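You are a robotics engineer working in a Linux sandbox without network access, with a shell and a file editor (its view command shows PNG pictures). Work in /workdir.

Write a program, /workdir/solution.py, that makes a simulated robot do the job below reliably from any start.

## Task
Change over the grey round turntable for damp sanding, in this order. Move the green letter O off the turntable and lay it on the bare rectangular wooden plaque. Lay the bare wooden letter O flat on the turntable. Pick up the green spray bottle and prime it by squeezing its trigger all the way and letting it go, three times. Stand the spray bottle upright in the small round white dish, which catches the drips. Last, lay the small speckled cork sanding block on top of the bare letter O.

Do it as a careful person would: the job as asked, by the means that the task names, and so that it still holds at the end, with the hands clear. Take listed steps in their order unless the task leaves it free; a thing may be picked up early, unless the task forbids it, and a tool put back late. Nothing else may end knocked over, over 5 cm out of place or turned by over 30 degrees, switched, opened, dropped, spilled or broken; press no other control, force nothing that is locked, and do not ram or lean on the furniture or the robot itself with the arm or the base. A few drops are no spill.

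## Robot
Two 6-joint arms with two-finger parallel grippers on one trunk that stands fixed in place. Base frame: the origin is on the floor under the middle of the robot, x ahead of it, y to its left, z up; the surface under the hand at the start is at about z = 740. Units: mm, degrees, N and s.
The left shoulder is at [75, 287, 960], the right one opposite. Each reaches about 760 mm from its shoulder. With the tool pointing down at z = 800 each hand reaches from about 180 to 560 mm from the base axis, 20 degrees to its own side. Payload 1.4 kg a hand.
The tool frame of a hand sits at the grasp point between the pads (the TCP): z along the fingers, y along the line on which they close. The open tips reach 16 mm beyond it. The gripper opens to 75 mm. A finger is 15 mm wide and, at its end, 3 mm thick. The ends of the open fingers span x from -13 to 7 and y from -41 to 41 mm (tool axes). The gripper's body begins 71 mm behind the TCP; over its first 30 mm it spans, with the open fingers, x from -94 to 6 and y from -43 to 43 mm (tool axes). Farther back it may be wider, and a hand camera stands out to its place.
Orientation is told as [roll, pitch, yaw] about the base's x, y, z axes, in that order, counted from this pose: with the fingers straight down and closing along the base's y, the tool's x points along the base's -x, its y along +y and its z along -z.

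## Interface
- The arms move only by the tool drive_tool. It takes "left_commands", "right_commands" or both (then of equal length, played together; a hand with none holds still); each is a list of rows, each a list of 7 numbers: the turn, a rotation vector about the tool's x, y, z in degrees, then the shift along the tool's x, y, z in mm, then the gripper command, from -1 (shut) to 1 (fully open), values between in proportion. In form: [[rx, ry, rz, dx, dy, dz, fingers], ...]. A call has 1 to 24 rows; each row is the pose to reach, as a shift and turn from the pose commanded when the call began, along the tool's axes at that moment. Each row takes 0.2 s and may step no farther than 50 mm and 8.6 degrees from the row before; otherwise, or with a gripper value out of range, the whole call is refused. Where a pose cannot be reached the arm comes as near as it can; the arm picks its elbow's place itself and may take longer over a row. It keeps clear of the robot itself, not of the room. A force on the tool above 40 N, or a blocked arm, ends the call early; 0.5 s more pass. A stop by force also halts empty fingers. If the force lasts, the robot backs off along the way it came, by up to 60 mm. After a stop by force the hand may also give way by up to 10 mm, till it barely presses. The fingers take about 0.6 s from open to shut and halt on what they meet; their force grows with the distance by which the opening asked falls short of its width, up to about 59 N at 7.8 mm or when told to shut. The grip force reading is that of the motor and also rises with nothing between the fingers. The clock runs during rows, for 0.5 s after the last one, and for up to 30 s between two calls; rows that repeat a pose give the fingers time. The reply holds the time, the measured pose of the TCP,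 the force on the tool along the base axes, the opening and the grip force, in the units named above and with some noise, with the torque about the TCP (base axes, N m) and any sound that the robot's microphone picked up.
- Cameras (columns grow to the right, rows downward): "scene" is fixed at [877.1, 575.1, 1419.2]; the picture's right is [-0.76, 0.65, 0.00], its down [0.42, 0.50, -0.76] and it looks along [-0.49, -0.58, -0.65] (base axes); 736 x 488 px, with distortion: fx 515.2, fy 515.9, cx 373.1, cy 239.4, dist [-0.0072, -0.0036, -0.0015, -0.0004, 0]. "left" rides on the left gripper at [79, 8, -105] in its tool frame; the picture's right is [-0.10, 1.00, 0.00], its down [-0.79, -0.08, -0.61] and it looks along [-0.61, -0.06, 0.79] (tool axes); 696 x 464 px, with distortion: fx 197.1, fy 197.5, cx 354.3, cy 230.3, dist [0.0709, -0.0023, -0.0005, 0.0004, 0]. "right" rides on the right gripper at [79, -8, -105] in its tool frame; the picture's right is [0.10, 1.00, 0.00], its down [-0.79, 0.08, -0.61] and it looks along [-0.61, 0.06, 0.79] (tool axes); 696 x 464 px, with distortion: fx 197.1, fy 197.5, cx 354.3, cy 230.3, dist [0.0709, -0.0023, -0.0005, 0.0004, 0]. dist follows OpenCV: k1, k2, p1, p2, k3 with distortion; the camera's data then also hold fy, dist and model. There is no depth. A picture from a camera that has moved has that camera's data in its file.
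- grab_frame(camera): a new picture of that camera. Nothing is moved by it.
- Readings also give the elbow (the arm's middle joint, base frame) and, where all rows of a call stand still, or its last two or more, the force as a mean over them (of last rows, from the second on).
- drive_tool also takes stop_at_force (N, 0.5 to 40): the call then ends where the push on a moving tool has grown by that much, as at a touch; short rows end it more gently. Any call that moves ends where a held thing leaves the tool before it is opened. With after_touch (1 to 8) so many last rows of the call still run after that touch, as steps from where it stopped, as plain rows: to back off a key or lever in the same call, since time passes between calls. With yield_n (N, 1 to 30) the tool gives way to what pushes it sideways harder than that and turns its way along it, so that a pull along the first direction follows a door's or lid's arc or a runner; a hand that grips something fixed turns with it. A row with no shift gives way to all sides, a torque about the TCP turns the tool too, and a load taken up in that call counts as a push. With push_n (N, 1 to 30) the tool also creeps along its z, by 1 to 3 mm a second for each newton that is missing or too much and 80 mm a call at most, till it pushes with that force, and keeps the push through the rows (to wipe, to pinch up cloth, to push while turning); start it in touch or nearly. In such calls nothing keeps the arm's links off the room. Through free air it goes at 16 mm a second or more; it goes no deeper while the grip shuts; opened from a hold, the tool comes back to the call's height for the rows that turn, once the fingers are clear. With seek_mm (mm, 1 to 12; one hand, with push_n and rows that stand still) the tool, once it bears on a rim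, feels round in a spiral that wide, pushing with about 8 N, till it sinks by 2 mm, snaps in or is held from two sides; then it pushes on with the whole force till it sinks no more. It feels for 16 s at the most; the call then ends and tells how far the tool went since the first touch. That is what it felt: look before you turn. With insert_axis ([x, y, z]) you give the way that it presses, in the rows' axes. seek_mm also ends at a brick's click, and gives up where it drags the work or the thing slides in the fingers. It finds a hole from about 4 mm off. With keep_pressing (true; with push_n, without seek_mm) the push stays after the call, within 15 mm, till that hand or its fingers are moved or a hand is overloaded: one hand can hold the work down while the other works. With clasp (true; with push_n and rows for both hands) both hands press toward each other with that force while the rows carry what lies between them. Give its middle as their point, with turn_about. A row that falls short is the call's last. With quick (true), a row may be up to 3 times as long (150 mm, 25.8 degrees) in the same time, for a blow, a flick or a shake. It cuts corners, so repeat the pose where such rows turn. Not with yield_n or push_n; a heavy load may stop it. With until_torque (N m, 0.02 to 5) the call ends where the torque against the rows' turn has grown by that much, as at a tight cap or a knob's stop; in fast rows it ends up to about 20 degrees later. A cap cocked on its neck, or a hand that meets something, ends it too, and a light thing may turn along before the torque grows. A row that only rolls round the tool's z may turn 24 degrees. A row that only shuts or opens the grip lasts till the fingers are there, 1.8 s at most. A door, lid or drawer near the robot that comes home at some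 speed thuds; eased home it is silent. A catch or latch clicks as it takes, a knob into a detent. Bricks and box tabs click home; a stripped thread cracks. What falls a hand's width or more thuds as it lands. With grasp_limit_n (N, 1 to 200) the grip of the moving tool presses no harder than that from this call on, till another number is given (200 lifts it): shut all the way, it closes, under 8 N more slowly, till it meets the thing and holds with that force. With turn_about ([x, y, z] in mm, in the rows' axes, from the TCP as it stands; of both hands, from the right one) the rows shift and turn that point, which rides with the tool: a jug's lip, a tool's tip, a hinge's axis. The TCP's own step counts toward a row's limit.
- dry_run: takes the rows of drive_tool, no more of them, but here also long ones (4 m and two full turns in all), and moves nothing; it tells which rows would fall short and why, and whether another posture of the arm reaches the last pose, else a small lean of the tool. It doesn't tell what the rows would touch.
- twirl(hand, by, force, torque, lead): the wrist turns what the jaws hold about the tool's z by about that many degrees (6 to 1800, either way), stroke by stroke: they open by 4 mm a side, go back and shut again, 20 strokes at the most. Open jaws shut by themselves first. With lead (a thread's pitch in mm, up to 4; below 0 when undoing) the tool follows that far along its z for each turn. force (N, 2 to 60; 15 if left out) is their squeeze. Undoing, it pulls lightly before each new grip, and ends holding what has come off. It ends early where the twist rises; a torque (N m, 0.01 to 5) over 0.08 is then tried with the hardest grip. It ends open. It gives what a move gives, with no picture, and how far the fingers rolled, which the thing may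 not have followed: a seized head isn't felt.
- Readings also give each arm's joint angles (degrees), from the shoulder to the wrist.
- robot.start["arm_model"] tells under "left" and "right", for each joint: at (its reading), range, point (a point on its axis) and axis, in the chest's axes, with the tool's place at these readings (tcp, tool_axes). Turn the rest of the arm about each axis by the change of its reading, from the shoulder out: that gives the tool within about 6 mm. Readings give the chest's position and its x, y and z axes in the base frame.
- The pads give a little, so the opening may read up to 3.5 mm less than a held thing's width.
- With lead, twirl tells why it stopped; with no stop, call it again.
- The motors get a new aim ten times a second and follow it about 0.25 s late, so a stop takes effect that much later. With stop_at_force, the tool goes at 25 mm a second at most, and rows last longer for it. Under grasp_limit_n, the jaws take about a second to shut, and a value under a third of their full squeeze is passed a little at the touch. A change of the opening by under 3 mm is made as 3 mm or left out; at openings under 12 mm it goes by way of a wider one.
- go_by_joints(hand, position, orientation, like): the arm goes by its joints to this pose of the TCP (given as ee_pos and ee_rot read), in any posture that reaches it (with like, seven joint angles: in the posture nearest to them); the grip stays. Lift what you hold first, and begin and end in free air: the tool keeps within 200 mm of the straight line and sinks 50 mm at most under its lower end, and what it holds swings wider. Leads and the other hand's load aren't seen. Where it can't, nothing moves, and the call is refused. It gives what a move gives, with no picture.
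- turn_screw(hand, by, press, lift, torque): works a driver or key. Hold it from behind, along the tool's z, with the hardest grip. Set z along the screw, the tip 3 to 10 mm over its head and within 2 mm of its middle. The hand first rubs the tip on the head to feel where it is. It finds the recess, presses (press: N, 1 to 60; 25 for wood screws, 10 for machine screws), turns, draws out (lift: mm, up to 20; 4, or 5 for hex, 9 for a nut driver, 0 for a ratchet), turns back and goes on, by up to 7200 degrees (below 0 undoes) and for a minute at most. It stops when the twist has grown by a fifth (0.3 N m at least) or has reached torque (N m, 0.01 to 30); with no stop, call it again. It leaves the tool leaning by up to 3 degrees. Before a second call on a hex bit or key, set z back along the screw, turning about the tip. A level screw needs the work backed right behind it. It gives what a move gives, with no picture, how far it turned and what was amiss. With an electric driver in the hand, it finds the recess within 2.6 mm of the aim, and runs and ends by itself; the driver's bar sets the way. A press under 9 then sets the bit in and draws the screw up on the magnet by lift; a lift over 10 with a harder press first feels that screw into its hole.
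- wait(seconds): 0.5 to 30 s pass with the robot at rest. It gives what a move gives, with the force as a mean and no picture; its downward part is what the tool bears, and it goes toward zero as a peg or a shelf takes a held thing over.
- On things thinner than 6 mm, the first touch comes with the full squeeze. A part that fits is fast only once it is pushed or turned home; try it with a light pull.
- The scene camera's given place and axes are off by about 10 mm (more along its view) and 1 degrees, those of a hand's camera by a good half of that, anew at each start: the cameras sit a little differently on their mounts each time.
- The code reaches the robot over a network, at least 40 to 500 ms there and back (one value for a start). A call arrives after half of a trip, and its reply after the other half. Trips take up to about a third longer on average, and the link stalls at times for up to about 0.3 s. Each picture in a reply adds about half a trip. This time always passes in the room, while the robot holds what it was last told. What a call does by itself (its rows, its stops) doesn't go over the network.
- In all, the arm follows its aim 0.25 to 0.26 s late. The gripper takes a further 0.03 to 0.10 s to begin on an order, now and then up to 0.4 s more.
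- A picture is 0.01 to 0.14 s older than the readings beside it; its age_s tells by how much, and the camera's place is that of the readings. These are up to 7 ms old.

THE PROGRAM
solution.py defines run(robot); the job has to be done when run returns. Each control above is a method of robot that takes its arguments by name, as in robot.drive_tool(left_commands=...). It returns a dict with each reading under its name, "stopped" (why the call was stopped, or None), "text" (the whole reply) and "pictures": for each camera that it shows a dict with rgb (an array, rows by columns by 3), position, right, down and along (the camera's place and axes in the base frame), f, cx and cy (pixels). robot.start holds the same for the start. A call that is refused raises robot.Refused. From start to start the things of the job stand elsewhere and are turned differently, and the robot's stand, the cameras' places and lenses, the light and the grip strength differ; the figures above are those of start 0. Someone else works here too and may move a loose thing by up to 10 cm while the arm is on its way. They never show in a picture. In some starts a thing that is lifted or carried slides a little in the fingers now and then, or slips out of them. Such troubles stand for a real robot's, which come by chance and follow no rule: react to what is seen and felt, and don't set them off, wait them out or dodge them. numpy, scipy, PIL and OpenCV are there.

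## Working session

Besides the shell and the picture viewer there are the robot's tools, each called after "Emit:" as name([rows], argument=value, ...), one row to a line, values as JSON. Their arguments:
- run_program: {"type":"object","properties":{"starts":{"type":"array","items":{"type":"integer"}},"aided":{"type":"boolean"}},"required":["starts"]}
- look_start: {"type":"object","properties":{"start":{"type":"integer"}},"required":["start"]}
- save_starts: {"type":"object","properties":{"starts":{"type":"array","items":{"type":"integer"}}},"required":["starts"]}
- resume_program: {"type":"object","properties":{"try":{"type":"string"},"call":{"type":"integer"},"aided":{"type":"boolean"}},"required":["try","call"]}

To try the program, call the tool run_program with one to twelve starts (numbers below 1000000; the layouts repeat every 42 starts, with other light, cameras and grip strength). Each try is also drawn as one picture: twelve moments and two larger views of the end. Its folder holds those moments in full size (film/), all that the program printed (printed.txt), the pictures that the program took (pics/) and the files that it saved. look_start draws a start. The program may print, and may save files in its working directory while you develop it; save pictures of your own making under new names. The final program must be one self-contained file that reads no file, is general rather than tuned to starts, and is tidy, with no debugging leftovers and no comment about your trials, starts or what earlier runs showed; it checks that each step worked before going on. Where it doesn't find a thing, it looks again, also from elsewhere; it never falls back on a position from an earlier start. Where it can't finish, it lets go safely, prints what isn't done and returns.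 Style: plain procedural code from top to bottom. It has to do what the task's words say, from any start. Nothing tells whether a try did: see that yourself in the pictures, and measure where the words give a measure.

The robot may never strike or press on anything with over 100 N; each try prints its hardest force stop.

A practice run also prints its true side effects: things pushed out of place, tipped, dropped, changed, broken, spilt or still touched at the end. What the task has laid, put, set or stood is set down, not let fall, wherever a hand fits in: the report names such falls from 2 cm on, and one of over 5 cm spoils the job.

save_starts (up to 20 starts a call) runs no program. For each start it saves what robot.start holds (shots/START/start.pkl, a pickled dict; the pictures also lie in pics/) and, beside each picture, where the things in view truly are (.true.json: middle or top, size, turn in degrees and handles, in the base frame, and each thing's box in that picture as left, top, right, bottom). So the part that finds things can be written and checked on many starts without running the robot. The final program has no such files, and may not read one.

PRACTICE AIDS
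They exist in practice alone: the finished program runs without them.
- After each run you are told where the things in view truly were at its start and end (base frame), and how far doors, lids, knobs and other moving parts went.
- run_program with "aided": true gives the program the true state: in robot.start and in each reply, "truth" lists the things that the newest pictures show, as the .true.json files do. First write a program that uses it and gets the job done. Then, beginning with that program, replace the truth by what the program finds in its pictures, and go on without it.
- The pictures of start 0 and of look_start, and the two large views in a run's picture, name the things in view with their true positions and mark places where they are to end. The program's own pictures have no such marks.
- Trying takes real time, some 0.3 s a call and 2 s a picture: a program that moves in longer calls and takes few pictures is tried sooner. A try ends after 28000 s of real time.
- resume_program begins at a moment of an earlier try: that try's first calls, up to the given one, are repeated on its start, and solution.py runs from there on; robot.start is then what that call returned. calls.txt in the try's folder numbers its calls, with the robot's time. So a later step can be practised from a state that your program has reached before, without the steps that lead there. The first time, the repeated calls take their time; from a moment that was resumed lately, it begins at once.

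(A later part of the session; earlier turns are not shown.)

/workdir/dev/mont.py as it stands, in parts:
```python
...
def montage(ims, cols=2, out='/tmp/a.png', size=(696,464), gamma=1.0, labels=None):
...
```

```bash
cd /workdir; ls runs/069_start4069/film runs/069_start4069/pics | head -150 | tr '\n' ' '; echo; grep -n "plaque" src/a_geometry.py src/c_vision.py; cat dev/mont.py; cat dev/lg.sh; cat dev/wrap.py
```

```text
runs/069_start4069/film: 00_0s.png 01_63s.png 02_93s.png 03_139s.png 04_215s.png 05_287s.png 06_392s.png 07_479s.png 08_522s.png 09_586s.png 10_638s.png 11_644s.png  runs/069_start4069/pics: 000_left.json 000_left.png 000_right.json 000_right.png 000_scene.json 000_scene.png 007_left.json 007_left.png 014_right.json 014_right.png 020_left.json 020_left.png 025_right.json 025_right.png 030_right.json 030_right.png 035_scene.json 035_scene.png 037_scene.json 037_scene.png 040_scene.json 040_scene.png 050_left.json 050_left.png 054_left.json 054_left.png 070_scene.json 070_scene.png 082_scene.json 082_scene.png 084_scene.json 084_scene.png 090_scene.json 090_scene.png 107_left.json 107_left.png 110_scene.json 110_scene.png 121_right.json 121_right.png 124_right.json 124_right.png 130_right.json 130_right.png 134_right.json 134_right.png 138_scene.json 138_scene.png 141_right.json 141_right.png 145_right.json 145_right.png 155_right.json 155_right.png 159_scene.json 159_scene.png 170_left.json 170_left.png 178_left.json 178_left.png 181_scene.json 181_scene.png 183_scene.json 183_scene.png 192_right.json 192_right.png 195_right.json 195_right.png 200_right.json 200_right.png 206_right.json 206_right.png 209_scene.json 209_scene.png 212_right.json 212_right.png 219_right.json 219_right.png 222_scene.json 222_scene.png 224_scene.json 224_scene.png 234_left.json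 234_left.png 237_left.json 237_left.png 251_scene.json 251_scene.png 262_scene.json 262_scene.png 268_right.json 268_right.png 271_right.json 271_right.png 287_right.json 287_right.png 306_scene.json 306_scene.png 308_scene.json 308_scene.png 317_scene.json 317_scene.png 319_right.json 319_right.png 324_scene.json 324_scene.png 326_right.json 326_right.png 331_right.json 331_right.png 336_left.json 336_left.png 338_scene.json 338_scene.png 340_scene.json 340_scene.png 347_right.json 347_right.png 350_right.json 350_right.png 356_right.json 356_right.png 360_right.json 360_right.png 363_scene.json 363_scene.png 366_right.json 366_right.png 374_right.json 374_right.png 377_scene.json 377_scene.png 380_right.json 380_right.png 387_right.json 
src/a_geometry.py:204:    "plaque": [part(slab(0, 18, 85, 55, 18), "tan")],
src/a_geometry.py:220:THINGS = ["turntable", "green O", "bottle", "bare O", "dish", "plaque", "block"]
src/a_geometry.py:222:TOPS = {"turntable": 58, "green O": 31, "bare O": 31, "dish": 10, "plaque": 18, "block": 30}
src/a_geometry.py:223:CARRIERS = {"green O": ["turntable", "plaque"], "bare O": ["turntable"], "bottle": ["dish"],
src/c_vision.py:206:            **dict.fromkeys(["green O", "bare O", "plaque", "block"], range(0, 180, 12))}
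src/c_vision.py:209:SURE = {"turntable": 0.38, "green O": 0.42, "bottle": 0.33, "bare O": 0.47, "dish": 0.46, "plaque": 0.48, "block": 0.48}
src/c_vision.py:273:    if pixels.shape[1] < 20 or (shaded and name in ("plaque", "dish")):
src/c_vision.py:276:    if name == "plaque":
import cv2, numpy as np
def montage(ims, cols=2, out='/tmp/a.png', size=(696,464), gamma=1.0, labels=None):
    ims=[cv2.resize(np.ascontiguousarray(i),size,interpolation=cv2.INTER_CUBIC if i.shape[1]<size[0] else cv2.INTER_AREA) for i in ims]
    if gamma!=1: ims=[(255*(i/255.)**gamma).astype('uint8') for i in ims]
    if labels:
        for i,l in zip(ims,labels): cv2.putText(i,str(l),(5,18),0,0.55,(255,255,0),2)
    while len(ims)%cols: ims.append(ims[0]*0)
    m=np.vstack([np.hstack(ims[k:k+cols]) for k in range(0,len(ims),cols)])
    cv2.imwrite(out,m[...,::-1])
#!/bin/sh
# usage: lg.sh run from to [all]
f=$(ls /workdir/runs/$1/log.txt)
awk -v a=${2:-0} -v b=${3:-9999} '$1>=a && $1<=b' $f | { if [ -n "$4" ]; then grep -v '< route'; else grep -v -e '< route' -e '< lift' -e '< glide' -e '< locate' -e '< get_clear' | awk '$3!="drive" || /stopped|sound/'; fi; } | sed -e 's/  */ /g' -e "s/'//g" -e 's/ [0-9]\.[0-9]s$//' -e 's/\[ /[/g' | cut -c1-${W:-170}


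# ================= development wrapper
import sys, pickle, time, copy, traceback
_N={'green O':'ring letter','bare O':'bare oh letter','plaque':'bare plaque','block':'sanding block','dish':'mixing dish','turntable':'banding wheel top','bottle':'water mister'}
_LOG=[]; _SNAP=[]; _T={'truth':None,'time':0,'calls':0,'pic':None}
np.set_printoptions(precision=1,suppress=True,linewidth=220)
def _log(*a): _LOG.append('%3d %5.1f '%(_T['calls'],_T['time'])+' '.join(str(x) for x in a))
_SLIPS=[]
def _slip(robot,f,k,kw):
    w=_T.get('world')
    if not _SLIPS or not w or k!='drive_tool': return
    h='left' if 'left_commands' in kw else 'right'; n=held(w,h); rows=kw[h+'_commands']
    fr=sys._getframe(); names=[]
    while fr: names.append(fr.f_code.co_name); fr=fr.f_back
    if 'rng' not in _T:
        _T['rng']=np.random.default_rng(int(abs(sum(robot.start['left_ee_pos']))*10)); _T['when']={x:_T['rng'].choice(['lift','travel']) for x in _SLIPS}
    if n in _SLIPS and _T['when'][n] in names and len(rows)>5:
        _SLIPS.remove(n); m=int(_T['rng'].integers(len(rows)//3,len(rows)))
        f(**{h+'_commands':rows[:m]}); f(**{h+'_commands':[[0]*6+[min(1,w['width'][h]/37.5-1+0.25)]]*2}); r=f(**{h+'_commands':[[0]*6+[-1]]*2}); _T['calls']+=2
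        _log('!! FORCED DROP',n,_T['when'][n],m,len(rows))
        return {**r,'stopped':'the held thing left the tool'}
class _Robot:
    def __init__(s,r): s.r=r; s.start=r.start; s.Refused=r.Refused; _T['truth']=r.start.get('truth')
    def __getattr__(s,k):
        f=getattr(s.r,k)
        def g(**kw):
            _T['calls']+=1
            r=_slip(s.r,f,k,kw) or f(**kw); _T['time']=r.get('time_s',_T['time'])
            if k=='grab_frame': _T['truth']=r.get('truth'); _T['pic']=r['pictures'][kw['camera']]
            elif k=='drive_tool' or r['stopped']:
                h='left' if 'left_commands' in kw or kw.get('hand')=='left' else 'right'
                snd=r['text'][r['text'].find('sound'):][:80].replace('\n',' ') if 'sound' in r['text'] else ''
                _log('     ',k[:5],h[0],len(kw.get(h+'_commands',[])),np.array(r[h+'_ee_pos']),'w',r[h+'_width'],'f',r[h+'_finger_force'],np.array(r[h+'_contact_force']),(r['stopped'] or '')[:70],snd,*[l[:260] for l in r['text'].split('\n') if 'reach' in l or 'short' in l])
            return r
        return g
def _errs(world):
    if not _T['truth']: return ''
    out=''
    things=_T['truth']['things'] if isinstance(_T['truth'],dict) else _T['truth']
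    d={t['name']:t for t in things}; E={}
    for k,n in _N.items():
        if n in d and k in world['belief']['place']:
            t=d[n]; c=np.array(t.get('centre',t.get('top')))
            m={'bottle':[-8.7,0,112.5],'turntable':[0,0,58],'dish':[0,0,14],'plaque':[0,0,9]}.get(k,[0,0,15.3])
            T=thing_pose(world,k); E[k]=(apply(T,np.array([m],float))[0]-c,t,T)
    if not E: return ''
    common=np.median([e[0] for e in E.values()],0); out='(%.0f,%.0f,%.0f)'%tuple(common)
    for k,(e,t,T) in E.items():
        e=e-common
        if norm(e)>3 or world['belief']['holder'][k] or t.get('tilt',0)>2: out+=' %s(%.0f,%.0f,%.0f%s)'%(k[:3],*e,' t%s/%.0f'%(t.get('tilt'),np.degrees(np.arccos(min(1,T[2,2])))) if world['belief']['holder'][k] or t.get('tilt') else '')
    if 'small spray bottle trigger' in d and d['small spray bottle trigger']['now']>0.5: out+=' trig %s'%d['small spray bottle trigger']['now']
    if 'banding wheel head' in d and abs(d['banding wheel head']['now']-_T.get('wheel',0))>1.5: _T['wheel']=d['banding wheel head']['now']; out+=' WHEEL %s'%_T['wheel']
    return out
_prepare=prepare
def prepare(world,camera,picture):
    v=_prepare(world,camera,picture); v['raw']={**picture,'rgb':cv2.imencode('.jpg',picture['rgb'],[1,98,cv2.IMWRITE_JPEG_SAMPLING_FACTOR,cv2.IMWRITE_JPEG_SAMPLING_FACTOR_444])[1]}; v['truth']=_T['truth']; return v
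_study=study
def study(world,view,wanted=(),jury=()):
    anywhere=bool(jury)
    snap=copy.deepcopy({k:v for k,v in world.items() if k not in('robot','views','clutter gap','outside','off table','dice')})
    snap['angles'],snap['width']=view['angles'],view['width']
    t=time.process_time(); seen=_study(world,view,wanted,jury)
    _SNAP.append({'world':snap,'camera':view['camera'],'wanted':list(wanted),'anywhere':anywhere,'truth':view['truth'],'pic':view['raw'],'after':world['belief'],'call':_T['calls']})
    new=[n[:3] for n in THINGS if n in snap['belief']['place'] and np.max(apart(snap['belief']['place'][n],world['belief']['place'][n])[0])>12]
    _log('look#%d'%(len(_SNAP)-1),view['camera'],' '.join(n[:3]+('?' if n not in seen else '') for n in wanted),'|',' '.join(n[:3] for n in seen),'|','JUMP %s'%new if new else '',_errs(world),'%.1fs'%(time.process_time()-t))
    return seen
def _trace(name,show=lambda a,r:''):
    f=globals()[name]
    def g(*a,**k):
        t=time.process_time()
        try: r=f(*a,**k)
        except Exception as e: _log('!!',name,repr(e)[:150]); raise
        _log('<',name,[x for x in a[1:] if isinstance(x,str)],show(a,r),'%.1fs'%(time.process_time()-t)); return r
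    globals()[name]=g
def _d(T):
    z=T[:3,2]; return '%s h%.0f t%.0f'%(T[:3,3],np.degrees(np.arctan2(z[1],z[0])),np.degrees(np.arccos(np.clip(-z[2],-1,1))))
_trace('plan',lambda a,r:'cost %.1f %s %s spot %s'%(r[0],r[1],r[2] is not None and _d(thing_pose(a[0],a[1])@r[2]),r[3] is not None and r[3][:3,3]))
_trace('home_in',lambda a,r:'miss %s %.1fdeg'%(tool_pose(a[0],a[1])[:3,3]-a[2]()[:3,3]-a[3],apart(a[2](),tool_pose(a[0],a[1]))[1]))
_trace('glide',lambda a,r:'miss %s %.1fdeg'%(tool_pose(a[0],a[1])[:3,3]-a[2][:3,3],apart(a[2],tool_pose(a[0],a[1]))[1]))
_trace('travel',lambda a,r:_d(a[2])+' miss %s'%(tool_pose(a[0],a[1])[:3,3]-a[2][:3,3]))
_trace('route',lambda a,r:'n %d gap %.0f'%(len(r),path_cost(a[0],a[1],forward(a[1],r)[0])[1].min()))
_trace('calibrate',lambda a,r:r and '%s %s'%(a[0]['belief']['error'][SLOT[a[1]]][9:],np.array([q for q,_ in fit(a[0]['belief'],r,FINGERS,False)[1].values()])*10))
for _n in ('unfold','pick','set_down','lift','locate','squeeze_trigger','get_clear'): _trace(_n,lambda a,r:r if r is not None else '')
_JOINTS=[]
_follow=follow
def follow(world,hand,corners):
    q0=world['angles'][hand]; _follow(world,hand,corners); n=held(world,hand)
    _JOINTS.append((_T['calls'],hand,q0,world['angles'][hand],backward(hand,world['aim'][hand])[0],n,world['belief']['place'].get(n),sys._getframe(1).f_code.co_name))
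_trace('watch_bottle')
_trace('best_push',lambda a,r:'gain %.0f %s %s seat %s -> %s'%(r[0],r[1],_d(thing_pose(a[0],a[1])@r[3]),(inv(thing_pose(a[0],a[2]))@thing_pose(a[0],a[1]))[:2,3],(inv(thing_pose(a[0],a[2]))@thing_pose(a[0],a[1])@r[4])[:2,3]))
_trace('push_on',lambda a,r:'seat %s'%(inv(thing_pose(a[0],a[2]))@thing_pose(a[0],a[1]))[:2,3])
_first_world=first_world
def first_world(robot):
    _T['world']=_first_world(robot); return _T['world']
_run=run
def run(robot):
    try: _run(_Robot(robot))
    except Exception: print(traceback.format_exc()[-1500:])
    open('log.txt','w').write('\n'.join(_LOG)+'\n')
    w=_T['world']; pickle.dump({'snaps':_SNAP,'joints':_JOINTS,'maps':{k:w[k] for k in('clutter gap','outside','off table')}},open('snaps.pkl','wb'))
_EARLY={}
_let_go=let_go
def let_go(world,hand,T=None):
    n=held(world,hand); fr=sys._getframe(1)
    if _EARLY.get(n) and fr.f_code.co_name=='set_down' and fr.f_locals['target']:
        _EARLY[n]-=1; _log('!! FORCED EARLY',n); raise RuntimeError(f"the {n} met something before it was down")
    _let_go(world,hand,T)
_TOPPLE=0   # 1: topple test only, 2: topple at first bottle pick within the whole job
def _topple(world,hand):
    _T['toppled']=True
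    B=level(thing_pose(world,'bottle'),TABLE); opts=[]
    rng=np.random.default_rng(int(abs(B[0,3]*7)))
    for s in (1,-1):
        L=pose([0,0,24])@B@pose([0,-s*25,0],turn('x',s*90))
        P=apply(L,LOADS['bottle'])
        opts.append((min(20,distance(obstacles(world,'bottle'),P).min(),clutter_gap(world,P).min())-max(0,charted(world['off table'],P).max()-60)/3+rng.uniform(0,10),s))
    s=max(opts)[1]
    G=pose([0,0,12])@B@pose([0,0,0],turn('x',s*27))@inv(world['belief']['place']['bottle'])
    glide(world,hand,G); count_as_put_down(world,'bottle'); set_fingers(world,hand,75)
    glide(world,hand,raised(tool_pose(world,hand),70)); world['dropped'].add('bottle')
    _log('!! FORCED TOPPLE',s,opts)
    raise RuntimeError('the bottle was toppled for practice')
_pick=pick
def pick(world,hand,name,grasp):
    _pick(world,hand,name,grasp)
    if _TOPPLE and name=='bottle' and not _T.get('toppled'): _topple(world,hand)
def _test(world):
    if not _T.get('toppled'):
        locate(world,'bottle'); take(world,'bottle',cheapest_laying(world,'bottle',free_spots(world,'bottle')))
    put_down_all(world)
    locate(world,'bottle')
    if lean_of(thing_pose(world,'bottle'))>10: raise RuntimeError('still down')
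if _TOPPLE==1: STEPS=STEPS[:1]+[('topple test',_test)]

_BLIND=1
if _BLIND:
    _prepare2=prepare
    def prepare(world,camera,picture):
        if 'blind' not in _T:
            st=world['robot'].start; real=[h for h in SIDE if np.median(st['pictures'][h]['rgb'])>200]
            _T['blind']=real[0] if real else list(SIDE)[int(round(abs(sum(st['left_ee_pos']))*10))%2]; print('dev: blind',_T['blind'])
        if camera==_T['blind']: picture={**picture,'rgb':np.uint8(np.clip(picture['rgb']*6.0+40,0,255))}
        return _prepare2(world,camera,picture)
```

```bash
cd /workdir; python - <<'E'
import sys; sys.path.insert(0,'dev')
from mont import *
from PIL import Image
d='runs/069_start4069/pics/'
fs=['145_right','155_right','159_scene','170_left','178_left','181_scene']
montage([np.array(Image.open(d+f+'.png').convert('RGB')) for f in fs],2,'/tmp/a.png',labels=fs)
E
```

```text
(no output)
```

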